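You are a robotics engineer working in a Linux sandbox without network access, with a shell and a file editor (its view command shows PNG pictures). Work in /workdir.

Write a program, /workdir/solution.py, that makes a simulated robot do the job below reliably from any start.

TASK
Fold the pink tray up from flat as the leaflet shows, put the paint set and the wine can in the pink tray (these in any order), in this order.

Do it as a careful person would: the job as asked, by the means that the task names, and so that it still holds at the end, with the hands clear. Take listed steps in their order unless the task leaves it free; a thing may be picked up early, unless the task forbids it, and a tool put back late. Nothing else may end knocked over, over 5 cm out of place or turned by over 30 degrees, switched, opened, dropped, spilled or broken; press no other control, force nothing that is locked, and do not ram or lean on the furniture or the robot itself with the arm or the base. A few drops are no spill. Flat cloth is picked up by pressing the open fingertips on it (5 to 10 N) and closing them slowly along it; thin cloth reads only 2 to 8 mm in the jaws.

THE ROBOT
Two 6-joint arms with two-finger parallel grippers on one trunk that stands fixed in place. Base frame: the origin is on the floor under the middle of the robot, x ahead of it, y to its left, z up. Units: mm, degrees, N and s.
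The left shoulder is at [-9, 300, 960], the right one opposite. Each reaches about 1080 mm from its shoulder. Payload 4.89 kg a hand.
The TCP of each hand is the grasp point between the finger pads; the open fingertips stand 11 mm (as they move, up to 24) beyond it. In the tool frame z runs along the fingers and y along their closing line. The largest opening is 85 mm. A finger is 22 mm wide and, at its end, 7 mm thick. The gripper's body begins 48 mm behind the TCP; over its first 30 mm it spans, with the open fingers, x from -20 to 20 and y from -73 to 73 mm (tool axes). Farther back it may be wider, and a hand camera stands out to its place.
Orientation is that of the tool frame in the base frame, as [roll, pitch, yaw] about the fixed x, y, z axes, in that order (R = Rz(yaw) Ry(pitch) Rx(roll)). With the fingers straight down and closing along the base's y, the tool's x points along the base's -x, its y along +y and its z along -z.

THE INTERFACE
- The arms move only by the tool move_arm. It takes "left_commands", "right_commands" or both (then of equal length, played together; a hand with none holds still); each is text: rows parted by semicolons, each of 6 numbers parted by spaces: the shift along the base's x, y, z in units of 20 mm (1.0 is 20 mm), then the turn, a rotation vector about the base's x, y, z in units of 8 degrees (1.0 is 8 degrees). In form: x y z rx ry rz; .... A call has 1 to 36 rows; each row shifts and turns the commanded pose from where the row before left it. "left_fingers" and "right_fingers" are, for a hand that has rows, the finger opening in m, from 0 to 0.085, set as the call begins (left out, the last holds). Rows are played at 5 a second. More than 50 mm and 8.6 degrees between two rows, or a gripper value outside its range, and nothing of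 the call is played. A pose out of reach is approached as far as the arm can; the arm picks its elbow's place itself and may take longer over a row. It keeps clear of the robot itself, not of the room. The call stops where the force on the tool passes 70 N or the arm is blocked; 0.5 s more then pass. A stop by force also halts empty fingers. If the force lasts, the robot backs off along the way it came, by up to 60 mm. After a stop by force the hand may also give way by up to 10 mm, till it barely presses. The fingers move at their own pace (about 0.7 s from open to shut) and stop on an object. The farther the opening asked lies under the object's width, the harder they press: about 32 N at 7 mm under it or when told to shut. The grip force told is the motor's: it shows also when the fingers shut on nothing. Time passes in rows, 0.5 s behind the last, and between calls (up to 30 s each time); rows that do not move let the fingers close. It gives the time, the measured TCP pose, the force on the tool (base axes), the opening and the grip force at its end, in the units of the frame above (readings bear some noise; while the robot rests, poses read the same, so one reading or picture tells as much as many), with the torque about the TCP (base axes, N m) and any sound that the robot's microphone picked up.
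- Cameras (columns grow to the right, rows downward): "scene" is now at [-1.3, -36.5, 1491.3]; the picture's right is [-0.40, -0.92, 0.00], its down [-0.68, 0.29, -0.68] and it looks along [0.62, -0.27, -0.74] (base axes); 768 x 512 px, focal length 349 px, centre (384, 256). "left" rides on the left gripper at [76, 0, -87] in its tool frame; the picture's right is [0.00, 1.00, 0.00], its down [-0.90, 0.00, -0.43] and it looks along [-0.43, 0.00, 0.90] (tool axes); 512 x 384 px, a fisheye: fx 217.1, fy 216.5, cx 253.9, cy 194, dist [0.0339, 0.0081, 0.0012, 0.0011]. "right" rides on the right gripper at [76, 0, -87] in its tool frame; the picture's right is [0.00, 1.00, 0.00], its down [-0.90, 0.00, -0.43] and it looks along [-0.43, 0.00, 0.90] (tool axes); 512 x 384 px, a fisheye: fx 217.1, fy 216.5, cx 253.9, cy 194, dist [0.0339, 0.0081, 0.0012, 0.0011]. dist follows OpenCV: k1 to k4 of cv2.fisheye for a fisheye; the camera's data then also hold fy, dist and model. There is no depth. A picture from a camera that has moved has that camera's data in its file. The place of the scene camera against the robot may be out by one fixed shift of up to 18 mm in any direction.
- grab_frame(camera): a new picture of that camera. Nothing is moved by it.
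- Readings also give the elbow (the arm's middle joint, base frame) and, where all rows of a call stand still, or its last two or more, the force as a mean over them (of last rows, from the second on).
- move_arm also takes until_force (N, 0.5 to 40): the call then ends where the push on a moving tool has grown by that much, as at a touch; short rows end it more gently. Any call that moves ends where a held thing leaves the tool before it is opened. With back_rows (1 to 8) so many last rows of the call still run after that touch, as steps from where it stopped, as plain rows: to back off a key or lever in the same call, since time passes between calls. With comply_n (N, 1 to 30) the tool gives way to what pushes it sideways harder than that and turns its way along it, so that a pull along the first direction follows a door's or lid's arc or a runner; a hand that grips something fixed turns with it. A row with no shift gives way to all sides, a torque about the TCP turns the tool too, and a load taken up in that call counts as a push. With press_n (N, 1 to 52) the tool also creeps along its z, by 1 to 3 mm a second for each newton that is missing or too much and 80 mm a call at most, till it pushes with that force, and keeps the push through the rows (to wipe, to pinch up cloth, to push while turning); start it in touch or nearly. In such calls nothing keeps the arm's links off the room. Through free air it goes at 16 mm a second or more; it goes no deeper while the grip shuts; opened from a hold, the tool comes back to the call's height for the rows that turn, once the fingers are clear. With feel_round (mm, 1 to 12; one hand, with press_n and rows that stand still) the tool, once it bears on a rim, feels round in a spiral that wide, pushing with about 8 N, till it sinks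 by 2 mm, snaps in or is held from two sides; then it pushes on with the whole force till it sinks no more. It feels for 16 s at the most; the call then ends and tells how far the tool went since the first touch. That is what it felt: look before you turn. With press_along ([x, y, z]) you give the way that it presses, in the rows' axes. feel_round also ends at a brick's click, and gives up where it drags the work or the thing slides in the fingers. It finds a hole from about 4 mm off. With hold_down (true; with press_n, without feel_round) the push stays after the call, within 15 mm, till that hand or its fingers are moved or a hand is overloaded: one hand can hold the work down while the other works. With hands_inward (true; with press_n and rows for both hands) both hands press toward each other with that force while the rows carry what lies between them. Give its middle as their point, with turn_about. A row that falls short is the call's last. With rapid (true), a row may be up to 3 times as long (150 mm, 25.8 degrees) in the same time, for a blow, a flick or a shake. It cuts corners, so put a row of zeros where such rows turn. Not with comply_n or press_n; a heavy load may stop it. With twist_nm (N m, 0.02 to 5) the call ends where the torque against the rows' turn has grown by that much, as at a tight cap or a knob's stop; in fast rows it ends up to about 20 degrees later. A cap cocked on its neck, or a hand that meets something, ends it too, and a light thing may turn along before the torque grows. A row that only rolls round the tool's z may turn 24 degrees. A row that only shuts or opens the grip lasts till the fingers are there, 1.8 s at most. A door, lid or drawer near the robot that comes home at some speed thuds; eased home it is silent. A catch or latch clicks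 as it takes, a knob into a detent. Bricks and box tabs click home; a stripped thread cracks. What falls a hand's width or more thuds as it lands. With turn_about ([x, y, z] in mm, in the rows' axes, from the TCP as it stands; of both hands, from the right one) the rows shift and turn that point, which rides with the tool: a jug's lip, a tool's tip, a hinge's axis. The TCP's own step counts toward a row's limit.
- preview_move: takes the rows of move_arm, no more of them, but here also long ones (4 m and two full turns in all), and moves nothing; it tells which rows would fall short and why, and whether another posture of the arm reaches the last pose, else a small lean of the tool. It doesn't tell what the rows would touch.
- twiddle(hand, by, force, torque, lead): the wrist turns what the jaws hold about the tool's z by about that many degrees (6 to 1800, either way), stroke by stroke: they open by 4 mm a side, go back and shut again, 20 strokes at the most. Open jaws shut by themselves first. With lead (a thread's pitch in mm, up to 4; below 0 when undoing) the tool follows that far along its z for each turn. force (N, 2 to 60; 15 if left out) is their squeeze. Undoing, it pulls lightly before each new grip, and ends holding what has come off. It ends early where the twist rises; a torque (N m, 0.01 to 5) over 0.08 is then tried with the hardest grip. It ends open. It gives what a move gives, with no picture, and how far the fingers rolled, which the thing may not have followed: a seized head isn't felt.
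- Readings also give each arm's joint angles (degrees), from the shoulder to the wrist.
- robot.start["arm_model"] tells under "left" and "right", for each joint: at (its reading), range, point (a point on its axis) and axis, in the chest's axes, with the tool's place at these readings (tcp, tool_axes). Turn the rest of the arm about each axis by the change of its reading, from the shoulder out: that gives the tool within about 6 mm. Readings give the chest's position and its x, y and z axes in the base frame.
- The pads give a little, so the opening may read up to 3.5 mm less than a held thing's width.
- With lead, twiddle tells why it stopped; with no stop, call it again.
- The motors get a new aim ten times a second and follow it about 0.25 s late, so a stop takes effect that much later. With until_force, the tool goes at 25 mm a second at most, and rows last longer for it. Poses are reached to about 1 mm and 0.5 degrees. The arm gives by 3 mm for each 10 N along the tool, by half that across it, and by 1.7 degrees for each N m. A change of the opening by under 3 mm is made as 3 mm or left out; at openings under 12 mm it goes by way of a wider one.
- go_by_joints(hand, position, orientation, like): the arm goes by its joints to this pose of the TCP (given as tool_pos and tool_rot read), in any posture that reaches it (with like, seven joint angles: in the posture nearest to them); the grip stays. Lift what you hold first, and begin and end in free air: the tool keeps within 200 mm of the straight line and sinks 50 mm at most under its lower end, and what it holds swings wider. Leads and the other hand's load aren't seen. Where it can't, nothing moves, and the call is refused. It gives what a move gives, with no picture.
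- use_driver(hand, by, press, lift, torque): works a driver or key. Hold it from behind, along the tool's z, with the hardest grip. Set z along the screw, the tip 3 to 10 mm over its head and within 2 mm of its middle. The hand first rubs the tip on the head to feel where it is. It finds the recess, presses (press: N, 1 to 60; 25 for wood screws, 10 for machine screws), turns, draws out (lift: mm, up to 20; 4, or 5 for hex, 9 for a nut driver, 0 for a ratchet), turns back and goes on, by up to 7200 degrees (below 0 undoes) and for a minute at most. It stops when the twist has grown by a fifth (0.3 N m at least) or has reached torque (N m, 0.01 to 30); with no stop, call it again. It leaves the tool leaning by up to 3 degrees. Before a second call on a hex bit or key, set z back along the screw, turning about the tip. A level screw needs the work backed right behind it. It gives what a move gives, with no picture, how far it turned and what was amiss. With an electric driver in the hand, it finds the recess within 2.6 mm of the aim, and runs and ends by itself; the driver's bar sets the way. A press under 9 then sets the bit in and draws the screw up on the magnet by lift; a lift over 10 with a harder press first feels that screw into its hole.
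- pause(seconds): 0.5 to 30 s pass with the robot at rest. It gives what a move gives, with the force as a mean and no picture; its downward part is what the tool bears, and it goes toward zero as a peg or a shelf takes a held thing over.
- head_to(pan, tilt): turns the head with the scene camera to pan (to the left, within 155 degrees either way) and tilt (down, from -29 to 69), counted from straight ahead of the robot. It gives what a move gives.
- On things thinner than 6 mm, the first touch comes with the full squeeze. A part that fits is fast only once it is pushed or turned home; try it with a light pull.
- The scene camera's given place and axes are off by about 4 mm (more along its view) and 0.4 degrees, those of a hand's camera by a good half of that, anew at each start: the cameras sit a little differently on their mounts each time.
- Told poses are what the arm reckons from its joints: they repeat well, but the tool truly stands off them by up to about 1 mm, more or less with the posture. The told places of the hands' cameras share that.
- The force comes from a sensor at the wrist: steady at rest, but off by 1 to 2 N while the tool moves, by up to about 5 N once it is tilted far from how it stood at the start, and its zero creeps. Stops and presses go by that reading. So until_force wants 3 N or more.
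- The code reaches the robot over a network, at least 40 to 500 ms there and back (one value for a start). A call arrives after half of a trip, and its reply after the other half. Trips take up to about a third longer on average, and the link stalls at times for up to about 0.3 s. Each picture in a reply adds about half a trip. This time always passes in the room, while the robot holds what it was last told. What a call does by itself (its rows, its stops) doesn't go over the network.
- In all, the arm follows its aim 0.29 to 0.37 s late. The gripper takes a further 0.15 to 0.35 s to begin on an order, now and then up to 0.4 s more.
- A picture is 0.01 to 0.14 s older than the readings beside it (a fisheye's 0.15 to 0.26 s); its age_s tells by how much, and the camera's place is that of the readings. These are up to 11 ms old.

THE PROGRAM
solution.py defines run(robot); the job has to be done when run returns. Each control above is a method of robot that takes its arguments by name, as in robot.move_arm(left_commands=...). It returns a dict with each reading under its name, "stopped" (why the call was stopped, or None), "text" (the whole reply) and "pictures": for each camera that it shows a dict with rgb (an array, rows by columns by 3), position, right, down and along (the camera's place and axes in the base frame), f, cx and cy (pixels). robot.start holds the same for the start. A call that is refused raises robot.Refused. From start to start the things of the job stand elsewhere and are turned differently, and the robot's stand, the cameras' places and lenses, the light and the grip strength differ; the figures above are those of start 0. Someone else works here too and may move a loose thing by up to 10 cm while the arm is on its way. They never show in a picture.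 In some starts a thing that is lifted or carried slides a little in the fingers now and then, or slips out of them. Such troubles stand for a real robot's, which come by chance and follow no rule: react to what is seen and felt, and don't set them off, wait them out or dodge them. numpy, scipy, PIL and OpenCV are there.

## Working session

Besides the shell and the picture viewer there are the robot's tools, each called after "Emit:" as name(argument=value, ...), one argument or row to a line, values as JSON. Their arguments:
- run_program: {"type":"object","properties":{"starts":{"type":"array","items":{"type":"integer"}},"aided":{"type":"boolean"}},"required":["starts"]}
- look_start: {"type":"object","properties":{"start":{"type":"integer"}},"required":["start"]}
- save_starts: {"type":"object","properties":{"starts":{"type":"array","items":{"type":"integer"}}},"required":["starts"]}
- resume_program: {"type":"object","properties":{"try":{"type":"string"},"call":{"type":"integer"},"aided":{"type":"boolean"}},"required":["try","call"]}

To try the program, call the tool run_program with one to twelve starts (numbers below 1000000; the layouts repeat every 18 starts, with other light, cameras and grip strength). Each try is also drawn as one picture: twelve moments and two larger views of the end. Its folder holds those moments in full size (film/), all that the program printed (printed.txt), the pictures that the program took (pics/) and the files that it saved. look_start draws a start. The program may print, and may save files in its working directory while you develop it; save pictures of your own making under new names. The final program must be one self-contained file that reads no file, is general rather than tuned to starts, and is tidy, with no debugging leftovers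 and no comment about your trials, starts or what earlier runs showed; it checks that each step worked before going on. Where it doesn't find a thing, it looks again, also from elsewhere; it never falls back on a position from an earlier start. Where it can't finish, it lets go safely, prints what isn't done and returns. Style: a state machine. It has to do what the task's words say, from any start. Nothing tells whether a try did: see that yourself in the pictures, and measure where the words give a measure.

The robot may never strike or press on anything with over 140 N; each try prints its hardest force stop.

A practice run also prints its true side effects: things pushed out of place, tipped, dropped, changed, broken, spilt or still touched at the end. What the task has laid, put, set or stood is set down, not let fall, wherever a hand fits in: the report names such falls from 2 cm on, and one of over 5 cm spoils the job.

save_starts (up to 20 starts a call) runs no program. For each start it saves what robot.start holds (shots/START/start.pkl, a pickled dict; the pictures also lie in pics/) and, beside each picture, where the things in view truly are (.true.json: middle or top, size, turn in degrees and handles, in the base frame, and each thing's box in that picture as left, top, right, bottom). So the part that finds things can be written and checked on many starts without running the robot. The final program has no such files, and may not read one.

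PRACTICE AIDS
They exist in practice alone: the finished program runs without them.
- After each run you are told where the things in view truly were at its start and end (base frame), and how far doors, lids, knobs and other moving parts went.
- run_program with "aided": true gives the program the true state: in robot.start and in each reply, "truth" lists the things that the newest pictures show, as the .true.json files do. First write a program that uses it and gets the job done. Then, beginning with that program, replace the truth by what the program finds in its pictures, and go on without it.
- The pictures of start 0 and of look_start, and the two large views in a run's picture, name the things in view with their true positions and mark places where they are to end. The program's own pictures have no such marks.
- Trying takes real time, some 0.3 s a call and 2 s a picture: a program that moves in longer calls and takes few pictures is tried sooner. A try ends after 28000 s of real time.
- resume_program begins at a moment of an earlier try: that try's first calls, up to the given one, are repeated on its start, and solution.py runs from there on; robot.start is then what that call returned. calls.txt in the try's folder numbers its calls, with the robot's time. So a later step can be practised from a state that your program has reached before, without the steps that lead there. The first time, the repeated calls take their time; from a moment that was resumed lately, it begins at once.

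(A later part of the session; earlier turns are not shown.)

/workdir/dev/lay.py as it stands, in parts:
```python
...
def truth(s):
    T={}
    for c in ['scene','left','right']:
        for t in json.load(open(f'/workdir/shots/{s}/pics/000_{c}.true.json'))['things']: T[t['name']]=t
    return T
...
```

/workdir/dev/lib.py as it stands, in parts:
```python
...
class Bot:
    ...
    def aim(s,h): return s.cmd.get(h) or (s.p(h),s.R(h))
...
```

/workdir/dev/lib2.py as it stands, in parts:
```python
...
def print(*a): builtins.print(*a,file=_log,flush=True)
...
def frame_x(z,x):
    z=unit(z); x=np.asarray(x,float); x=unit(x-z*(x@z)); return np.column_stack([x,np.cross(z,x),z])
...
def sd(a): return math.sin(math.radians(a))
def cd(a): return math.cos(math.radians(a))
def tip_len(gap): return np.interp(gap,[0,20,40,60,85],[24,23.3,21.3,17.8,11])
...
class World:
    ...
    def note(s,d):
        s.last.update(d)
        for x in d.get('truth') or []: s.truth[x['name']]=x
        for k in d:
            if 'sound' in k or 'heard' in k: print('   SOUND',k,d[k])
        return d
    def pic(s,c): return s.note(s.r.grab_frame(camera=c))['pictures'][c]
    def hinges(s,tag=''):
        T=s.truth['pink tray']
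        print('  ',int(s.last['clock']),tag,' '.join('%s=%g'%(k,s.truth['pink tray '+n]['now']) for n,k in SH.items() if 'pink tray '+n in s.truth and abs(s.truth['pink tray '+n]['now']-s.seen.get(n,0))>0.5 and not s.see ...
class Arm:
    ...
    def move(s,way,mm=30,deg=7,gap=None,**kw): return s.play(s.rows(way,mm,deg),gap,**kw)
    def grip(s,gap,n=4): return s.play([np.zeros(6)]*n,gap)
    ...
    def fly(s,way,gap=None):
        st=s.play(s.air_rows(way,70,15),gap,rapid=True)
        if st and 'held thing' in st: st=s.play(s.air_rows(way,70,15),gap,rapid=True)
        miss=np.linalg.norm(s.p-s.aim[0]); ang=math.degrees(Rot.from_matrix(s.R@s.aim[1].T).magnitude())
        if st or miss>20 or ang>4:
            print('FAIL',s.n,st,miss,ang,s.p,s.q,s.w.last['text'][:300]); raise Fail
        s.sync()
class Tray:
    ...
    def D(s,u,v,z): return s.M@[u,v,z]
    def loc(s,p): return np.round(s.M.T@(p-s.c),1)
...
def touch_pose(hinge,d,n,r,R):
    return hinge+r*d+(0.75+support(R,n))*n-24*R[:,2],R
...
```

```bash
cd /workdir/dev; grep -n grab ../runs/022_start41/calls.txt | tail -2; cat > ends.py <<'EOF'
def fork(T,u,z,phi,g):
    "inner pad's tip corner at (u,z), fingers pointing back along phi"
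    e=lambda a:T.D(cd(a),0,sd(a))
    return T.P(u,0,z)+g/2*e(phi-90)+tip_len(g)*e(phi),frame_x(-e(phi),T.v if T.v[0]<0 else -T.v)
def precrease(w,T,top=105):
    A=w.R
    A.fly([fork(T,205,90,45,20),fork(T,205,-8,45,20)],gap=85)
    A.move([fork(T,152,-8,45,20),fork(T,152,6,45,20)],mm=18); w.hinges('under')
    A.grip(20,3); w.hinges('forked'); w.pic('right')
    A.move([fork(T,152,6,a,20) for a in np.linspace(45,75,5)[1:]],deg=8.4); w.hinges('75')
    A.move([fork(T,152,6,a,20) for a in np.linspace(75,top,5)[1:]],deg=8.4); w.hinges('top')
    w.note(w.r.pause(seconds=2)); w.hinges('top'); w.pic('right')
    A.move([fork(T,152,8,a,20) for a in np.linspace(top,70,6)[1:]],deg=8.4,gap=45); w.hinges('open')
    A.fly([fork(T,175,70,70,20)]); w.hinges('off')
def raise_end(w,T,top=90):
    A=w.R; zt=T.D(-sd(45),0,-cd(45)); R=frame_x(zt,T.v if T.v[0]<0 else -T.v)
    tip=lambda u,z:(T.P(u,0,z)-24*zt,R)
    arc=lambda a,r=40:touch_pose(T.P(110.7,0,0.75),T.D(cd(a),0,sd(a)),T.D(sd(a),0,-cd(a)),r,R)
    A.fly([tip(225,70),tip(210,-30)],gap=0)
    A.move([tip(158,-32)]+[arc(a) for a in np.linspace(0,top,9)],mm=14); w.note(w.r.pause(seconds=2)); w.hinges('raised')
    A.move([arc(a) for a in np.linspace(top,50,3)]+[tip(170,50)],mm=25); w.hinges('rest')
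def roll(w,T,g=40):
    A=w.R
    at=lambda u,z,phi=90:fork(T,u,z,phi,g)
    def on(al,be,s=35):
        e=lambda a:np.array([cd(a),sd(a)]); phi=al+be
        P=np.array([110.7,0.75])+52.2*e(al)+s*e(phi)+0.75*e(phi-90)
        return at(P[0]+(7 if phi<175 else 0),P[1])
    A.fly([at(168,75)],gap=g)
    for way in [[(52,52),(68,62)],[(78,74)],[(86,88)]]:
        A.move([on(*x) for x in way],mm=8); w.hinges(str(way[-1]))
    for u,z in [(78,47),(81,36),(86,25),(92,14)]:
        A.move([at(u,z)],mm=5); w.hinges(str((u,z)))
    A.move([at(96,7,95)],mm=5); w.hinges('low'); w.pic('right')
    print(A.move([at(109,7,95)],mm=2,until_force=10)); w.hinges('pushed'); print(T.loc(A.p)-T.loc(at(0,0,95)[0]))
    A.move([at(93,9,95)],mm=8); w.hinges('back')
    A.fly([at(90,70)]); w.hinges('off'); w.pic('right')
EOF
cat > e16.py <<'EOF'
def run(robot):
  try:
    w=World(robot); out=np.array([0,-1.,0]); w.pic('scene'); T=Tray(w,'end',out)
    precrease(w,T); raise_end(w,T); roll(w,T)
  except Fail: pass
EOF
cat lib2.py ends.py e16.py > ../solution.py
```

```text
70:70 162.6 s grab_frame
74:74 167.1 s grab_frame
```

```bash
cd /workdir/dev; grep grab ../runs/022_start41/calls.txt
```

```text
7 13.7 s grab_frame
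23 55.1 s grab_frame
39 92.9 s grab_frame
52 125.6 s grab_frame
70 162.6 s grab_frame
74 167.1 s grab_frame
```

Emit:
resume_program(
  try="022_start41",
  call=52,
  aided=true,
)

```text
start 41: the program ran to its end; ended at 171 s after 29 calls; force stops 0; side effects: kit tray is still touched; picture: runs/023_start41/film.png
truly, at the start (base frame, mm): pink tray middle [637.0, 0.0, 741.0], turned -177.0 degrees; paint set middle [333.0, -28.0, 758.0], turned -162.0 degrees; pink tray inside top [637.0, -4.0, 742.0], turned -177.0 degrees; wine can middle [1004.0, -59.0, 787.0], turned -161.0 degrees; leaflet middle [612.0, 318.0, 873.0], turned -2.0 degrees; pink tray right front ear middle [491.0, 87.0, 741.0], turned to -0.0 degrees (shut 90.0, open 0.0); pink tray front wall middle [631.0, 97.0, 741.0], turned to -0.0 degrees (shut 90.0, open 0.0); pink tray right outer wall middle [500.0, -8.0, 741.0], turned to 0.0 degrees (shut 90.0, open 0.0); pink tray left front ear middle [771.0, 104.0, 741.0], turned to -0.0 degrees (shut 90.0, open 0.0); pink tray right wall top middle [472.0, -10.0, 741.0], turned to -0.0 degrees (shut 90.0, open 0.0); pink tray right inner wall middle [444.0, -11.0, 741.0], turned to -0.0 degrees (shut 90.0, open 0.0); pink tray back wall middle [643.0, -96.0, 741.0], turned to -0.0 degrees (shut 90.0, open 0.0); pink tray left back ear middle [783.0, -86.0, 741.0], turned to -0.0 degrees (shut 90.0, open 0.0); pink tray left outer wall middle [774.0, 9.0, 741.0], turned to 0.0 degrees (shut 90.0, open 0.0); pink tray right back ear middle [503.0, -103.0, 741.0], turned to -0.0 degrees (shut 90.0, open 0.0); pink tray left wall top middle [802.0, 10.0, 741.0], turned to -0.0 degrees (shut 90.0, open 0.0)
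truly, at the end (base frame, mm): pink tray middle [662.0, -82.0, 741.0], turned 90.0 degrees; paint set middle [333.0, -28.0, 758.0], turned -162.0 degrees; pink tray inside top [658.0, -82.0, 742.0], turned 90.0 degrees; wine can middle [1004.0, -59.0, 787.0], turned -161.0 degrees; pink tray left inner wall middle [662.0, -203.0, 801.0], turned to 33.1 degrees (shut 90.0, open 0.0); pink tray left wall top middle [662.0, -225.0, 784.0], turned to 59.2 degrees (shut 90.0, open 0.0); pink tray left outer wall middle [662.0, -209.0, 761.0], turned to 51.5 degrees (shut 90.0, open 0.0); pink tray left back ear middle [621.0, -194.0, 768.0], turned to 85.0 degrees (shut 90.0, open 0.0); pink tray left front ear middle [703.0, -193.0, 767.0], turned to 85.4 degrees (shut 90.0, open 0.0); pink tray back wall middle [589.0, -83.0, 767.0], turned to 86.2 degrees (shut 90.0, open 0.0); pink tray front wall middle [734.0, -82.0, 767.0], turned to 86.6 degrees (shut 90.0, open 0.0); pink tray right outer wall middle [661.0, 55.0, 741.0], turned to 0.2 degrees (shut 90.0, open 0.0); pink tray right wall top middle [661.0, 83.0, 741.0], turned to 0.0 degrees (shut 90.0, open 0.0); pink tray right back ear middle [579.0, 56.0, 765.0], turned to -16.6 degrees (shut 90.0, open 0.0); pink tray right front ear middle [742.0, 57.0, 765.0], turned to -14.9 degrees (shut 90.0, open 0.0); pink tray right inner wall middle [661.0, 111.0, 741.0], turned to 0.0 degrees (shut 90.0, open 0.0)
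truly, parts that move: pink tray right front ear turns from 90 (shut) to 0 (open) degrees: -0 at the start, -35.6 to 0.1 on the way, -14.9 at the end; pink tray front wall turns from 90 (shut) to 0 (open) degrees: -0 at the start, -0.1 to 151.9 on the way, 86.6 at the end; pink tray right outer wall turns from 90 (shut) to 0 (open) degrees: 0 at the start, 0 to 0.2 on the way, 0.2 at the end; pink tray left front ear turns from 90 (shut) to 0 (open) degrees: -0 at the start, -35.6 to 143.8 on the way, 85.4 at the end; pink tray right wall top turns from 90 (shut) to 0 (open) degrees: -0 at the start, -0 to -0 on the way, 0 at the end; pink tray right inner wall turns from 90 (shut) to 0 (open) degrees: -0 at the start, -0 to -0 on the way, 0 at the end; pink tray back wall turns from 90 (shut) to 0 (open) degrees: -0 at the start, -0 to 152.8 on the way, 86.2 at the end; pink tray left back ear turns from 90 (shut) to 0 (open) degrees: -0 at the start, -39.8 to 146.5 on the way, 85 at the end
```

```bash
cd /workdir; cat $(ls -d runs/*|tail -1)/log.txt; ls $(ls -d runs/*|tail -1)/pics | grep png | tail -6
```

```text
   129 under Fw=87.2 Bw=87.3 RFe=-14.9 RBe=-16.6 LFe=82.4 LBe=84.3 Lo=-1.6 661 -81 90 F -1.7 0.1 -0.4 g 85.3
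   131 forked Lo=7.4 Lt=12.4 Li=11.7 661 -80 90 F -1.3 -1.9 1.7 g 20.4
   133 75 Lo=5.7 Lt=46.2 Li=13 661 -80 90 F -1.6 -1.0 1.2 g 20.4
   135 top Lo=3.7 Lt=79.7 Li=10.5 661 -80 90 F -0.9 -0.8 1.1 g 20.4
   138 top  661 -80 90 F -0.2 -0.7 1.9 g 20.4
   140 open Lo=-0.2 Lt=46.5 Li=1.7 661 -80 90 F -0.9 -0.2 0.6 g 45.2
   141 off Lo=0.7 Lt=42.8 661 -80 90 F -0.8 0.2 0.2 g 45.2
   149 raised Fw=83.7 Bw=85.5 LFe=89.3 LBe=89.4 Lo=87.6 Lt=41.8 Li=1 661 -80 90 F -1.3 -0.4 0.8 g 0.0
   150 rest LFe=82.4 LBe=84.3 Lo=46.3 661 -81 90 F -1.5 0.8 0.9 g 0.0
   155 (68, 62) Fw=82.5 Bw=84.4 LFe=86.5 LBe=87.1 Lo=71.7 Lt=53.6 Li=2.7 661 -81 90 F -0.4 -0.5 0.3 g 40.0
   157 (78, 74) LFe=88.2 LBe=88.5 Lo=81.7 Lt=64.8 Li=4.6 661 -81 90 F -0.1 -0.1 1.0 g 40.0
   158 (86, 88) Fw=83.4 LFe=95 LBe=90.9 Lo=90.3 Lt=77.8 Li=7.8 661 -81 90 F -1.7 -0.3 2.1 g 40.0
   160 (78, 47) Fw=85.5 Bw=85.4 LFe=92.7 Lt=93.9 Li=10.5 661 -81 90 F -1.2 -0.8 1.6 g 40.0
   161 (81, 36) Fw=86.6 Bw=86.1 LFe=91.8 LBe=90.1 Lt=103.9 Li=20 661 -81 90 F 0.3 1.6 2.7 g 40.0
   163 (86, 25) LFe=90.5 Li=39.9 661 -81 90 F -1.6 1.7 2.4 g 40.0
   164 (92, 14) Lt=103.3 Li=56.9 661 -81 90 F -0.8 2.5 1.2 g 40.5
   165 low LFe=89.8 Li=57.8 661 -81 90 F -2.5 8.4 9.5 g 41.6
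stopped in row 5 (right hand): the force on the tool changed by as much as was asked; the commanded pose now lies on the row's line, as far along as the tool got
   167 pushed LBe=89.5 Lo=89.2 Lt=99.7 Li=63.4 662 -82 90 F -1.2 2.8 3.2 g 40.5
[94.6  0.2 10. ]
   168 back  662 -82 90 F -1.4 0.7 0.7 g 40.0
   170 off LFe=85.4 LBe=85 Lo=51.5 Lt=59.2 Li=33.1 662 -82 90 F -0.7 0.4 -0.4 g 40.0
071_right.png
072_scene.png
076_right.png
081_right.png
101_right.png
105_right.png
```

```bash
cd /workdir; ls; ls dev; cat dev/lib2.py
```

```text
dev
pics
runs
shots
solution.py
start0
e1.py
e10.py
e11.py
e12.py
e13.py
e14.py
e15.py
e16.py
e2.py
e3.py
e4.py
e5.py
e6.py
e7.py
e8.py
e9.py
ends.py
lay.py
lib.py
lib2.py
vis.py
import math, builtins, time
import numpy as np, cv2
from scipy.spatial.transform import Rotation as Rot
np.set_printoptions(suppress=True,precision=1)
_log=open('log.txt','w')
def print(*a): builtins.print(*a,file=_log,flush=True)
Z=np.array([0,0,1.])
def unit(v):
    v=np.asarray(v,float); return v/np.linalg.norm(v)
def frame(z,y):
    z=unit(z); y=np.asarray(y,float); y=unit(y-z*(y@z)); return np.column_stack([np.cross(y,z),y,z])
def frame_x(z,x):
    z=unit(z); x=np.asarray(x,float); x=unit(x-z*(x@z)); return np.column_stack([x,np.cross(z,x),z])
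def rot(axis,deg): return Rot.from_rotvec(unit(axis)*math.radians(deg)).as_matrix()
def sd(a): return math.sin(math.radians(a))
def cd(a): return math.cos(math.radians(a))
def tip_len(gap): return np.interp(gap,[0,20,40,60,85],[24,23.3,21.3,17.8,11])
R0=frame(-Z,[0,1,0])
def pose_rot(psi,lean=(0,0,0)): return Rot.from_rotvec(lean,degrees=True).as_matrix()@rot(Z,psi)@R0
def split_rot(R,near):
    ax=np.cross(-Z,R[:,2]); n=np.linalg.norm(ax)
    lean=ax/n*math.degrees(math.atan2(n,-R[2,2])) if n>1e-9 else np.zeros(3)
    Q=Rot.from_rotvec(-lean,degrees=True).as_matrix()@R
    psi=math.degrees(math.atan2(-Q[1,0],-Q[0,0]))
    return near+(psi-near+180)%360-180,lean
class Fail(Exception): pass
SH={'front wall':'Fw','back wall':'Bw','right front ear':'RFe','right back ear':'RBe','left front ear':'LFe','left back ear':'LBe','right outer wall':'Ro','right wall top':'Rt','right inner wall':'Ri','left outer wall':'Lo','left wall top':'Lt','left inner wall':'Li'}
class World:
    def __init__(s,robot):
        s.r=robot; s.seen={}; s.last={}; s.truth={}; s.note(robot.start)
        s.L=Arm(s,'left'); s.R=Arm(s,'right')
    def note(s,d):
        s.last.update(d)
        for x in d.get('truth') or []: s.truth[x['name']]=x
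        for k in d:
            if 'sound' in k or 'heard' in k: print('   SOUND',k,d[k])
        return d
    def pic(s,c): return s.note(s.r.grab_frame(camera=c))['pictures'][c]
    def hinges(s,tag=''):
        T=s.truth['pink tray']
        print('  ',int(s.last['clock']),tag,' '.join('%s=%g'%(k,s.truth['pink tray '+n]['now']) for n,k in SH.items() if 'pink tray '+n in s.truth and abs(s.truth['pink tray '+n]['now']-s.seen.get(n,0))>0.5 and not s.seen.update({n:s.truth['pink tray '+n]['now']})),'%d %d %d'%(*T['centre'][:2],T['yaw']),'F',*s.R.F,'g',s.R.gap)
class Arm:
    def __init__(s,w,name): s.w=w; s.n=name; s.aim=(s.p,s.R)
    @property
    def p(s): return np.array(s.w.last[s.n+'_tool_pos'],float)
    @property
    def R(s): return Rot.from_euler('xyz',s.w.last[s.n+'_tool_rot'],degrees=True).as_matrix()
    @property
    def F(s): return np.array(s.w.last[s.n+'_ft_force'],float)
    @property
    def gap(s): return s.w.last[s.n+'_finger_gap']
    @property
    def q(s): return np.array(s.w.last[s.n+'_joint angles'])
    def rows(s,way,mm,deg):
        p,R=s.aim; out=[]
        for q,Q in way:
            q=np.asarray(q,float); Q=R if Q is None else Q
            w=Rot.from_matrix(Q@R.T).as_rotvec(degrees=True)
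            n=max(1,math.ceil(np.linalg.norm(q-p)/mm-1e-6),math.ceil(np.linalg.norm(w)/deg-1e-6))
            out+=[np.r_[(q-p)/n/20,w/n/8]]*n
            p,R=q,Q
        return out
    def play(s,rows,gap=None,**kw):
        for i in range(0,len(rows),36):
            part=rows[i:i+36]
            a={s.n+'_commands':'; '.join(' '.join('%.4f'%v for v in x) for x in part)}
            if gap is not None and i==0: a[s.n+'_fingers']=gap/1000
            p,R=s.aim
            for x in part: p=p+x[:3]*20; R=Rot.from_rotvec(x[3:]*8,degrees=True).as_matrix()@R
            s.aim=(p,R)
            d=s.w.note(s.w.r.move_arm(**a,**kw))
            if 'click' in d['text'] or 'thud' in d['text']: print('   TEXT',[l for l in d['text'].split('\n') if 'click' in l or 'thud' in l])
            if d['stopped'] or 'press_n' in kw:
                s.aim=(s.p,R if Rot.from_matrix(s.R@R.T).magnitude()<0.03 else s.R)
            if d['stopped']:
                if 'changed by' not in d['stopped'] and 'held thing' not in d['stopped']: print('   STOP',d['stopped'][:80])
                return d['stopped']
    def move(s,way,mm=30,deg=7,gap=None,**kw): return s.play(s.rows(way,mm,deg),gap,**kw)
    def grip(s,gap,n=4): return s.play([np.zeros(6)]*n,gap)
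    def sync(s):
        p,R=s.aim
        s.aim=(s.p if np.linalg.norm(s.p-p)>1 else p, s.R if Rot.from_matrix(s.R@R.T).magnitude()>0.012 else R)
    def air_rows(s,way,mm,deg):
        p,R=s.aim; sg=1 if s.n=='right' else -1
        psi,lean=split_rot(R,sg*(s.q[0]-s.q[6])); steps=[]
        for q,Q in way:
            q=np.asarray(q,float); psi2,lean2=(psi,lean) if Q is None else split_rot(Q,25*sg)
            n=max(1,math.ceil(np.linalg.norm(q-p)/mm),math.ceil(math.hypot(psi2-psi,np.linalg.norm(lean2-lean))*1.1/deg))
            steps+=[(p+(q-p)*k,pose_rot(psi+(psi2-psi)*k,lean+(lean2-lean)*k)) for k in np.arange(1,n+1)/n]
            p,psi,lean=q,psi2,lean2
        return s.rows(steps,mm+1,deg)
    def fly(s,way,gap=None):
        st=s.play(s.air_rows(way,70,15),gap,rapid=True)
        if st and 'held thing' in st: st=s.play(s.air_rows(way,70,15),gap,rapid=True)
        miss=np.linalg.norm(s.p-s.aim[0]); ang=math.degrees(Rot.from_matrix(s.R@s.aim[1].T).magnitude())
        if st or miss>20 or ang>4:
            print('FAIL',s.n,st,miss,ang,s.p,s.q,s.w.last['text'][:300]); raise Fail
        s.sync()
class Tray:
    def __init__(s,w,side=None,out=None):
        T=w.truth['pink tray']; s.c=np.array([*T['centre'][:2],740.]); a=T['yaw']
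        s.u=np.array([cd(a),sd(a),0])
        if side=='wall' and -np.cross(Z,s.u)@out<0 or side=='end' and s.u@out<0: s.u=-s.u
        s.v=np.cross(Z,s.u); s.M=np.column_stack([s.u,s.v,Z])
    def P(s,u,v,z): return s.c+s.M@[u,v,z]
    def D(s,u,v,z): return s.M@[u,v,z]
    def loc(s,p): return np.round(s.M.T@(p-s.c),1)
def support(R,n,rho=1.2):
    x,y,z=R.T@-n
    return 11*abs(x)+(7-rho)*abs(y)-rho*z+rho*math.hypot(y,z)
def touch_pose(hinge,d,n,r,R):
    return hinge+r*d+(0.75+support(R,n))*n-24*R[:,2],R
def park(w,C): w.L.fly([([C[0]-130,C[1]+380,1080],frame_x(-Z,[0,1,0]))],gap=40)
def hold(w,p,gap=40,F=25):
    R=frame_x(-Z,[0,1,0]); z=741.5+tip_len(gap); L=w.L
    L.fly([([p[0],p[1]+60,1040],R),([p[0],p[1],900],R),([p[0],p[1],z+5],R)],gap=gap)
    L.move([([p[0],p[1],z-8],R)],mm=3,until_force=4)
    L.play([np.zeros(6)]*4,press_n=F,hold_down=True,press_along=[0,0,-1])
def unhold(w,C):
    p=w.L.p; w.L.fly([(p+Z*140,None),([p[0],p[1]+60,1040],None),([C[0]-130,C[1]+380,1080],None)])
def push(w,T,dist):
    A=w.R; R=frame(-Z,T.u if T.u[0]>0 else -T.u); p=T.P(0,142,11)
    A.fly([(p+Z*120,R),(p+Z*4,R)],gap=85)
    A.move([(p-Z*8,R)],mm=3,until_force=4)
    A.play([np.r_[-T.v*(dist+8)/8/20,0,0,0]]*8,press_n=3); w.hinges('pushed')
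    A.fly([(A.p+T.v*3+Z*10,None),(A.p+Z*80,None)])
def fold_wall(w,T,top=140,u=0):
    A=w.R; zt=T.D(0,sd(45),-cd(45)); R=frame_x(zt,-T.u if T.u[0]>0 else T.u)
    tip=lambda v,z:(T.P(u,v,z)-24*zt,R)
    A.fly([tip(-160,90),tip(-155,-30)],gap=0)
    arc=lambda a,r=38:touch_pose(T.P(u,-71,0.75),T.D(0,-cd(a),sd(a)),T.D(0,-sd(a),-cd(a)),r,R)
    A.move([tip(-116,-32)]+[arc(a) for a in np.linspace(0,top,13)],mm=14); w.note(w.r.pause(seconds=3.5)); w.hinges('top')
    A.move([arc(a) for a in np.linspace(top,85,5)]+[tip(-110,60),tip(-140,110)],mm=25); w.hinges('rest')
def turn(w,T,g,C,ang,lift=0):
    A=w.R; p=T.P(*g,48)
    opts=[frame(-Z,s*T.v) for s in (1,-1)]
    R=min(opts,key=lambda R:abs(split_rot(R,25)[0]+ang/2-25))
    A.fly([(p+Z*70,R),(p,R)],gap=40)
    A.grip(0,3); w.hinges('grip')
    way=[(C*k+T.c*(1-k)+rot(Z,ang*k)@(p-T.c)+Z*lift,rot(Z,ang*k)@R) for k in np.linspace(0,1,int(abs(ang)/8)+2)][1:]
    A.move(way,mm=20,deg=8.4); w.hinges('turned')
    A.grip(40,3)
    A.fly([(A.aim[0]+Z*80,None)]); w.hinges('off')
def aside(w,C): w.R.fly([([C[0],C[1]-190,900],R0)])
def fold_ear(w,T,sv,R,top=140,z=10):
    A=w.R
    def arc(a,r=38):
        return touch_pose(T.P(108.3,sv*72.5,z),T.D(cd(a),-sv*sd(a),0),T.D(sd(a),sv*cd(a),0),r,R)
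    p,_=arc(-28)
    A.fly([(p+Z*65,R),(p,R)],gap=0)
    A.move([arc(a) for a in np.linspace(0,top,11)],mm=14); w.note(w.r.pause(seconds=3.5)); w.hinges('top')
    way=[arc(a) for a in np.linspace(top,65,4)]
    A.move(way+[(way[-1][0]+Z*70,R)],mm=25); w.hinges('rest')
def angle_to(a,b): return math.degrees(math.atan2(np.cross(a,b)[2],a@b))
def end_pose(T,al,be,g=40,s=28,du=0):
    e=lambda a:T.D(cd(a),0,sd(a))
    phi=al+be; tau=float(np.clip(45-(phi-45)/2,0,45))
    R=frame_x(T.D(-sd(tau),0,-cd(tau)),T.v if T.v[0]<0 else -T.v)
    P=T.P(110.7+du,0,0.75)+52.2*e(al)+4.8*e(al+be/2)+s*e(phi); n=e(phi-90)
    inward=T.D(-cd(tau),0,sd(tau))
    tipc=P+(0.75+3.5*abs(inward@n))*n
    return tipc-(g/2+3.5)*inward-tip_len(g)*R[:,2],R
def fold_end(w,T):
    A=w.R; g=40
    p0,R=end_pose(T,0,0)
    A.fly([(p0+T.D(55,0,90),R),(p0+T.D(55,0,-40),R)],gap=g)
    A.move([(p0+T.D(0,0,-40),R),(p0,R)],mm=20); w.hinges('under')
    for a0,a1 in [(0,30),(30,60),(60,90)]:
        A.move([end_pose(T,a,0.75*a,du=-6*max(0,a-60)/30) for a in np.linspace(a0,a1,5)[1:]],mm=14,deg=8.4); w.hinges('al %d'%a1)
    R=A.aim[1]
    at=lambda u,z,g:(T.P(u,0,z+tip_len(g)),R)
    A.move([at(98,56,g)],mm=6); w.hinges('flat'); w.pic('right')
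    A.move([at(98,38,g)],mm=6); w.hinges('38')
    A.move([at(100,25,g)],mm=6); w.hinges('25'); w.pic('right')
    A.move([at(103,20,22)],mm=2,gap=22); w.hinges('g22')
    A.move([at(108.3,14,22)],mm=3); w.hinges('mid'); w.pic('right')
    A.grip(0,5); w.hinges('pinch'); w.pic('right')
    A.grip(25,4); w.hinges('open')
    A.fly([(A.aim[0]+Z*70,None)]); w.hinges('off'); w.pic('right')
```

```bash
cd /workdir; cat dev/ends.py; cat dev/e16.py; cat dev/e12.py; cat $(ls -d runs/*|tail -1)/log.txt
```

```text
def fork(T,u,z,phi,g):
    "inner pad's tip corner at (u,z), fingers pointing back along phi"
    e=lambda a:T.D(cd(a),0,sd(a))
    return T.P(u,0,z)+g/2*e(phi-90)+tip_len(g)*e(phi),frame_x(-e(phi),T.v if T.v[0]<0 else -T.v)
def precrease(w,T,top=105):
    A=w.R
    A.fly([fork(T,205,90,45,20),fork(T,205,-8,45,20)],gap=85)
    A.move([fork(T,152,-8,45,20),fork(T,152,6,45,20)],mm=18); w.hinges('under')
    A.grip(20,3); w.hinges('forked'); w.pic('right')
    A.move([fork(T,152,6,a,20) for a in np.linspace(45,75,5)[1:]],deg=8.4); w.hinges('75')
    A.move([fork(T,152,6,a,20) for a in np.linspace(75,top,5)[1:]],deg=8.4); w.hinges('top')
    w.note(w.r.pause(seconds=2)); w.hinges('top'); w.pic('right')
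    A.move([fork(T,152,8,a,20) for a in np.linspace(top,70,6)[1:]],deg=8.4,gap=45); w.hinges('open')
    A.fly([fork(T,175,70,70,20)]); w.hinges('off')
def raise_end(w,T,top=90):
    A=w.R; zt=T.D(-sd(45),0,-cd(45)); R=frame_x(zt,T.v if T.v[0]<0 else -T.v)
    tip=lambda u,z:(T.P(u,0,z)-24*zt,R)
    arc=lambda a,r=40:touch_pose(T.P(110.7,0,0.75),T.D(cd(a),0,sd(a)),T.D(sd(a),0,-cd(a)),r,R)
    A.fly([tip(225,70),tip(210,-30)],gap=0)
    A.move([tip(158,-32)]+[arc(a) for a in np.linspace(0,top,9)],mm=14); w.note(w.r.pause(seconds=2)); w.hinges('raised')
    A.move([arc(a) for a in np.linspace(top,50,3)]+[tip(170,50)],mm=25); w.hinges('rest')
def roll(w,T,g=40):
    A=w.R
    at=lambda u,z,phi=90:fork(T,u,z,phi,g)
    def on(al,be,s=35):
        e=lambda a:np.array([cd(a),sd(a)]); phi=al+be
        P=np.array([110.7,0.75])+52.2*e(al)+s*e(phi)+0.75*e(phi-90)
        return at(P[0]+(7 if phi<175 else 0),P[1])
    A.fly([at(168,75)],gap=g)
    for way in [[(52,52),(68,62)],[(78,74)],[(86,88)]]:
        A.move([on(*x) for x in way],mm=8); w.hinges(str(way[-1]))
    for u,z in [(78,47),(81,36),(86,25),(92,14)]:
        A.move([at(u,z)],mm=5); w.hinges(str((u,z)))
    A.move([at(96,7,95)],mm=5); w.hinges('low'); w.pic('right')
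    print(A.move([at(109,7,95)],mm=2,until_force=10)); w.hinges('pushed'); print(T.loc(A.p)-T.loc(at(0,0,95)[0]))
    A.move([at(93,9,95)],mm=8); w.hinges('back')
    A.fly([at(90,70)]); w.hinges('off'); w.pic('right')
def run(robot):
  try:
    w=World(robot); out=np.array([0,-1.,0]); w.pic('scene'); T=Tray(w,'end',out)
    precrease(w,T); raise_end(w,T); roll(w,T)
  except Fail: pass
def run(robot):
  try:
    w=World(robot); out=np.array([0,-1.,0]); t0=time.time()
    C=np.array([660,-80,740.])
    park(w,C)
    push(w,Tray(w,'wall',out),75)
    aside(w,C); w.pic('scene'); T=Tray(w,'wall',out)
    if T.c[1]>-60: return
    hold(w,T.c); fold_wall(w,T); unhold(w,C)
    T=Tray(w,'wall',out)
    turn(w,T,(0,-71),C,angle_to(T.v,-out)+180)
    aside(w,C); w.pic('scene'); T=Tray(w,'wall',out)
    hold(w,T.c); fold_wall(w,T); unhold(w,C)
    T=Tray(w,'wall',out)
    turn(w,T,(0,-71),C,90)
    for k in range(2):
        aside(w,C); w.pic('scene'); T=Tray(w,'end',out)
        hold(w,T.P(-45,0,0))
        for sv in (1,-1): fold_ear(w,T,sv,frame_x(-Z,out))
        aside(w,C); w.pic('right')
        if k==1: break
        unhold(w,C); T=Tray(w,'end',out)
        turn(w,T,(0,-71),C,180)
    fold_end(w,T)
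    print('real',time.time()-t0,w.last['clock'])
    w.pic('scene')
  except Fail: pass
   129 under Fw=87.2 Bw=87.3 RFe=-14.9 RBe=-16.6 LFe=82.4 LBe=84.3 Lo=-1.6 661 -81 90 F -1.7 0.1 -0.4 g 85.3
   131 forked Lo=7.4 Lt=12.4 Li=11.7 661 -80 90 F -1.3 -1.9 1.7 g 20.4
   133 75 Lo=5.7 Lt=46.2 Li=13 661 -80 90 F -1.6 -1.0 1.2 g 20.4
   135 top Lo=3.7 Lt=79.7 Li=10.5 661 -80 90 F -0.9 -0.8 1.1 g 20.4
   138 top  661 -80 90 F -0.2 -0.7 1.9 g 20.4
   140 open Lo=-0.2 Lt=46.5 Li=1.7 661 -80 90 F -0.9 -0.2 0.6 g 45.2
   141 off Lo=0.7 Lt=42.8 661 -80 90 F -0.8 0.2 0.2 g 45.2
   149 raised Fw=83.7 Bw=85.5 LFe=89.3 LBe=89.4 Lo=87.6 Lt=41.8 Li=1 661 -80 90 F -1.3 -0.4 0.8 g 0.0
   150 rest LFe=82.4 LBe=84.3 Lo=46.3 661 -81 90 F -1.5 0.8 0.9 g 0.0
   155 (68, 62) Fw=82.5 Bw=84.4 LFe=86.5 LBe=87.1 Lo=71.7 Lt=53.6 Li=2.7 661 -81 90 F -0.4 -0.5 0.3 g 40.0
   157 (78, 74) LFe=88.2 LBe=88.5 Lo=81.7 Lt=64.8 Li=4.6 661 -81 90 F -0.1 -0.1 1.0 g 40.0
   158 (86, 88) Fw=83.4 LFe=95 LBe=90.9 Lo=90.3 Lt=77.8 Li=7.8 661 -81 90 F -1.7 -0.3 2.1 g 40.0
   160 (78, 47) Fw=85.5 Bw=85.4 LFe=92.7 Lt=93.9 Li=10.5 661 -81 90 F -1.2 -0.8 1.6 g 40.0
   161 (81, 36) Fw=86.6 Bw=86.1 LFe=91.8 LBe=90.1 Lt=103.9 Li=20 661 -81 90 F 0.3 1.6 2.7 g 40.0
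   163 (86, 25) LFe=90.5 Li=39.9 661 -81 90 F -1.6 1.7 2.4 g 40.0
   164 (92, 14) Lt=103.3 Li=56.9 661 -81 90 F -0.8 2.5 1.2 g 40.5
   165 low LFe=89.8 Li=57.8 661 -81 90 F -2.5 8.4 9.5 g 41.6
stopped in row 5 (right hand): the force on the tool changed by as much as was asked; the commanded pose now lies on the row's line, as far along as the tool got
   167 pushed LBe=89.5 Lo=89.2 Lt=99.7 Li=63.4 662 -82 90 F -1.2 2.8 3.2 g 40.5
[94.6  0.2 10. ]
   168 back  662 -82 90 F -1.4 0.7 0.7 g 40.0
   170 off LFe=85.4 LBe=85 Lo=51.5 Lt=59.2 Li=33.1 662 -82 90 F -0.7 0.4 -0.4 g 40.0
```

```bash
cd /workdir; ls runs; cat runs/023*/calls.txt | cut -c1-150 | tail -32
```

```text
002_start4
003_start5
004_start5
005_start5
006_start5
007_start5
008_start5
009_start5
010_start5
011_start5
012_start5
013_start5
014_start5
015_start5
016_start5
017_start5
018_start23
018_start5
019_start23
020_start23
022_start23
022_start41
022_start5
022_start59
023_start41
50 123.2 s move_arm
51 125.4 s move_arm
52 125.6 s grab_frame
53 125.8 s grab_frame
54 128.0 s move_arm
55 129.6 s move_arm
56 131.8 s move_arm
57 132.0 s grab_frame
58 133.7 s move_arm
59 135.4 s move_arm
60 138.0 s pause
61 138.2 s grab_frame
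62 140.1 s move_arm
63 141.1 s move_arm
64 142.8 s move_arm
65 146.5 s move_arm
66 149.1 s pause
67 150.9 s move_arm
68 152.7 s move_arm
69 155.1 s move_arm
70 157.5 s move_arm
71 158.9 s move_arm
72 160.3 s move_arm
73 161.7 s move_arm
74 163.1 s move_arm
75 164.5 s move_arm
76 165.8 s move_arm
77 165.9 s grab_frame
78 167.6 s move_arm
79 168.6 s move_arm
80 170.6 s move_arm
81 170.7 s grab_frame
```

```bash
cd /workdir/dev; cat > e17.py <<'EOF'
def run(robot):
  try:
    w=World(robot); out=np.array([0,-1.,0]); w.pic('scene'); T=Tray(w,'end',out); A=w.R
    print(T.c,T.u,w.truth['pink tray'])
    at=lambda u,z,g:fork(T,u,z,90,g)
    A.move([at(95,15,26)],mm=2,gap=26); w.hinges('g26')
    A.move([at(99,15,18)],mm=2,gap=18); w.hinges('g18')
    A.move([at(102,16,12.5)],mm=2,gap=12.5); w.hinges('g12')
    A.grip(0,5); w.hinges('pinch'); w.pic('right')
    for z in (14,12,10): A.move([at(102,z,12.5)],mm=1); w.hinges('down %d'%z)
    print(w.last['text'])
    A.grip(25,4); w.hinges('open')
    A.fly([(A.aim[0]+Z*70,None)]); w.hinges('off'); w.pic('right')
  except Fail: pass
EOF
cat lib2.py ends.py e17.py > ../solution.py
```

```text
(no output)
```

Emit:
resume_program(
  try="023_start41",
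  call=75,
  aided=true,
)

```text
start 41: the program ran to its end; ended at 181 s after 12 calls; force stops 0; side effects: kit tray is still touched; picture: runs/024_start41/film.png
truly, at the start (base frame, mm): pink tray middle [637.0, 0.0, 741.0], turned -177.0 degrees; paint set middle [333.0, -28.0, 758.0], turned -162.0 degrees; pink tray inside top [637.0, -4.0, 742.0], turned -177.0 degrees; wine can middle [1004.0, -59.0, 787.0], turned -161.0 degrees; leaflet middle [612.0, 318.0, 873.0], turned -2.0 degrees; pink tray right front ear middle [491.0, 87.0, 741.0], turned to -0.0 degrees (shut 90.0, open 0.0); pink tray front wall middle [631.0, 97.0, 741.0], turned to -0.0 degrees (shut 90.0, open 0.0); pink tray right outer wall middle [500.0, -8.0, 741.0], turned to 0.0 degrees (shut 90.0, open 0.0); pink tray left front ear middle [771.0, 104.0, 741.0], turned to -0.0 degrees (shut 90.0, open 0.0); pink tray right wall top middle [472.0, -10.0, 741.0], turned to -0.0 degrees (shut 90.0, open 0.0); pink tray right inner wall middle [444.0, -11.0, 741.0], turned to -0.0 degrees (shut 90.0, open 0.0); pink tray back wall middle [643.0, -96.0, 741.0], turned to -0.0 degrees (shut 90.0, open 0.0); pink tray left back ear middle [783.0, -86.0, 741.0], turned to -0.0 degrees (shut 90.0, open 0.0); pink tray left outer wall middle [774.0, 9.0, 741.0], turned to 0.0 degrees (shut 90.0, open 0.0); pink tray right back ear middle [503.0, -103.0, 741.0], turned to -0.0 degrees (shut 90.0, open 0.0); pink tray left wall top middle [802.0, 10.0, 741.0], turned to -0.0 degrees (shut 90.0, open 0.0)
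truly, at the end (base frame, mm): pink tray middle [662.0, -82.0, 741.0], turned 90.0 degrees; paint set middle [333.0, -28.0, 758.0], turned -162.0 degrees; pink tray inside top [658.0, -82.0, 742.0], turned 90.0 degrees; pink tray left wall top middle [663.0, -191.0, 793.0], turned to 81.4 degrees (shut 90.0, open 0.0); pink tray left inner wall middle [663.0, -188.0, 768.0], turned to 97.7 degrees (shut 90.0, open 0.0); pink tray left outer wall middle [663.0, -193.0, 767.0], turned to 89.5 degrees (shut 90.0, open 0.0); pink tray back wall middle [589.0, -82.0, 767.0], turned to 86.2 degrees (shut 90.0, open 0.0); pink tray front wall middle [734.0, -81.0, 767.0], turned to 86.6 degrees (shut 90.0, open 0.0); pink tray right outer wall middle [661.0, 55.0, 741.0], turned to 0.2 degrees (shut 90.0, open 0.0); pink tray right wall top middle [661.0, 84.0, 741.0], turned to 0.0 degrees (shut 90.0, open 0.0); pink tray right back ear middle [579.0, 56.0, 765.0], turned to -16.5 degrees (shut 90.0, open 0.0); pink tray right front ear middle [742.0, 58.0, 765.0], turned to -14.9 degrees (shut 90.0, open 0.0); pink tray right inner wall middle [661.0, 111.0, 741.0], turned to 0.0 degrees (shut 90.0, open 0.0); leaflet middle [612.0, 318.0, 873.0], turned -2.0 degrees
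truly, parts that move: pink tray right front ear turns from 90 (shut) to 0 (open) degrees: -0 at the start, -14.9 to -0 on the way, -14.9 at the end; pink tray front wall turns from 90 (shut) to 0 (open) degrees: -0 at the start, -0 to 87.2 on the way, 86.6 at the end; pink tray right outer wall turns from 90 (shut) to 0 (open) degrees: 0 at the start, 0 to 0.2 on the way, 0.2 at the end; pink tray left front ear turns from 90 (shut) to 0 (open) degrees: -0 at the start, -0 to 95 on the way, 89.7 at the end; pink tray right wall top turns from 90 (shut) to 0 (open) degrees: -0 at the start, -0 to -0 on the way, 0 at the end; pink tray right inner wall turns from 90 (shut) to 0 (open) degrees: -0 at the start, -0 to -0 on the way, 0 at the end; pink tray back wall turns from 90 (shut) to 0 (open) degrees: -0 at the start, -0 to 87.6 on the way, 86.2 at the end; pink tray left back ear turns from 90 (shut) to 0 (open) degrees: -0 at the start, -0 to 90.9 on the way, 89.6 at the end
```

```bash
cd /workdir; cat $(ls -d runs/*|tail -1)/log.txt
```

```text
[661. -81. 740.] [-0. -1. -0.] {'name': 'pink tray', 'centre': [661.0, -81.0, 741.0], 'size': [221.0, 142.0, 2.0], 'yaw': 90.0, 'tilt': 0, 'foot_top_z': [740.0, 742.0]}
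   166 g26 Fw=86.7 Bw=86.2 RFe=-14.9 RBe=-16.6 LFe=89.5 LBe=89.5 Lo=89.2 Lt=99.4 Li=63.7 661 -81 90 F -2.4 3.8 -0.6 g 26.7
   167 g18 Lt=98.7 Li=64.6 661 -82 90 F -0.4 9.0 -0.4 g 19.2
   169 g12 Lt=86.4 Li=81.7 661 -82 90 F -1.0 6.2 -0.2 g 14.4
   171 pinch Lo=90 Lt=75.7 Li=104.7 662 -82 90 F -1.4 -2.2 0.2 g 6.4
   173 down 14  662 -82 90 F -3.6 -1.9 3.1 g 6.4
   174 down 12  662 -82 90 F -4.4 -2.5 8.0 g 6.4
   175 down 10 Lt=76.3 Li=104.1 662 -82 90 F -3.1 -2.7 11.1 g 6.4
clock: 175.5
left_tool_pos: [660.6, -36.5, 763.4]
left_tool_rot: [179.5, 0.3, 90.3]
left_ft_force: [-1.9, -1.3, 24.3]
left_still pressing with: 25
left_moment: [-0.02, -0.05, 0.08]
left_finger_gap: 42.0
left_finger_force: 5.1
left_joint angles: [27.0, 49.7, 0.0, 76.5, 126.7, 90.0, -62.8]
left_elbow: [346.1, 267.2, 1235.0]
right_tool_pos: [661.0, -190.4, 778.7]
right_tool_rot: [-179.9, 0.1, -179.8]
right_ft_force: [-3.1, -2.7, 11.1]
right_moment: [-0.17, -0.42, 0.07]
right_finger_gap: 6.4
right_finger_force: 24.0
right_joint angles: [9.0, 36.9, 0.0, 98.7, 135.6, 90.2, 8.7]
right_elbow: [310.9, -373.0, 1299.9]
right joints allow a turn about the tool's z of: [160.0, -180.0]
chest position: [-0.8, -0.0, 960.0]
chest axes: [[1.0, 0.0, 0.0009], [0.0, 1.0, 0.0], [-0.0009, 0.0, 1.0]]
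head pan, tilt: [-4.0, 52.2]
   178 open Lt=81.1 Li=98 662 -82 90 F -1.4 0.3 -0.1 g 25.2
   180 off  662 -82 90 F -0.5 0.3 -0.2 g 25.2
```

```bash
cd /workdir; ls runs/024_start41 runs/024_start41/pics; cat runs/024_start41/printed.txt | head -30; tail -14 runs/024_start41/calls.txt
```

```text
runs/024_start41:
calls.txt
film
film.png
log.txt
pics
printed.txt
solution.py

runs/024_start41/pics:
101_scene.json
101_scene.png
106_right.json
106_right.png
113_right.json
113_right.png
74 163.1 s move_arm
75 164.5 s move_arm
76 164.7 s grab_frame
77 166.2 s move_arm
78 167.6 s move_arm
79 169.4 s move_arm
80 171.6 s move_arm
81 171.8 s grab_frame
82 173.1 s move_arm
83 174.3 s move_arm
84 175.5 s move_arm
85 178.6 s move_arm
86 180.5 s move_arm
87 180.7 s grab_frame
```

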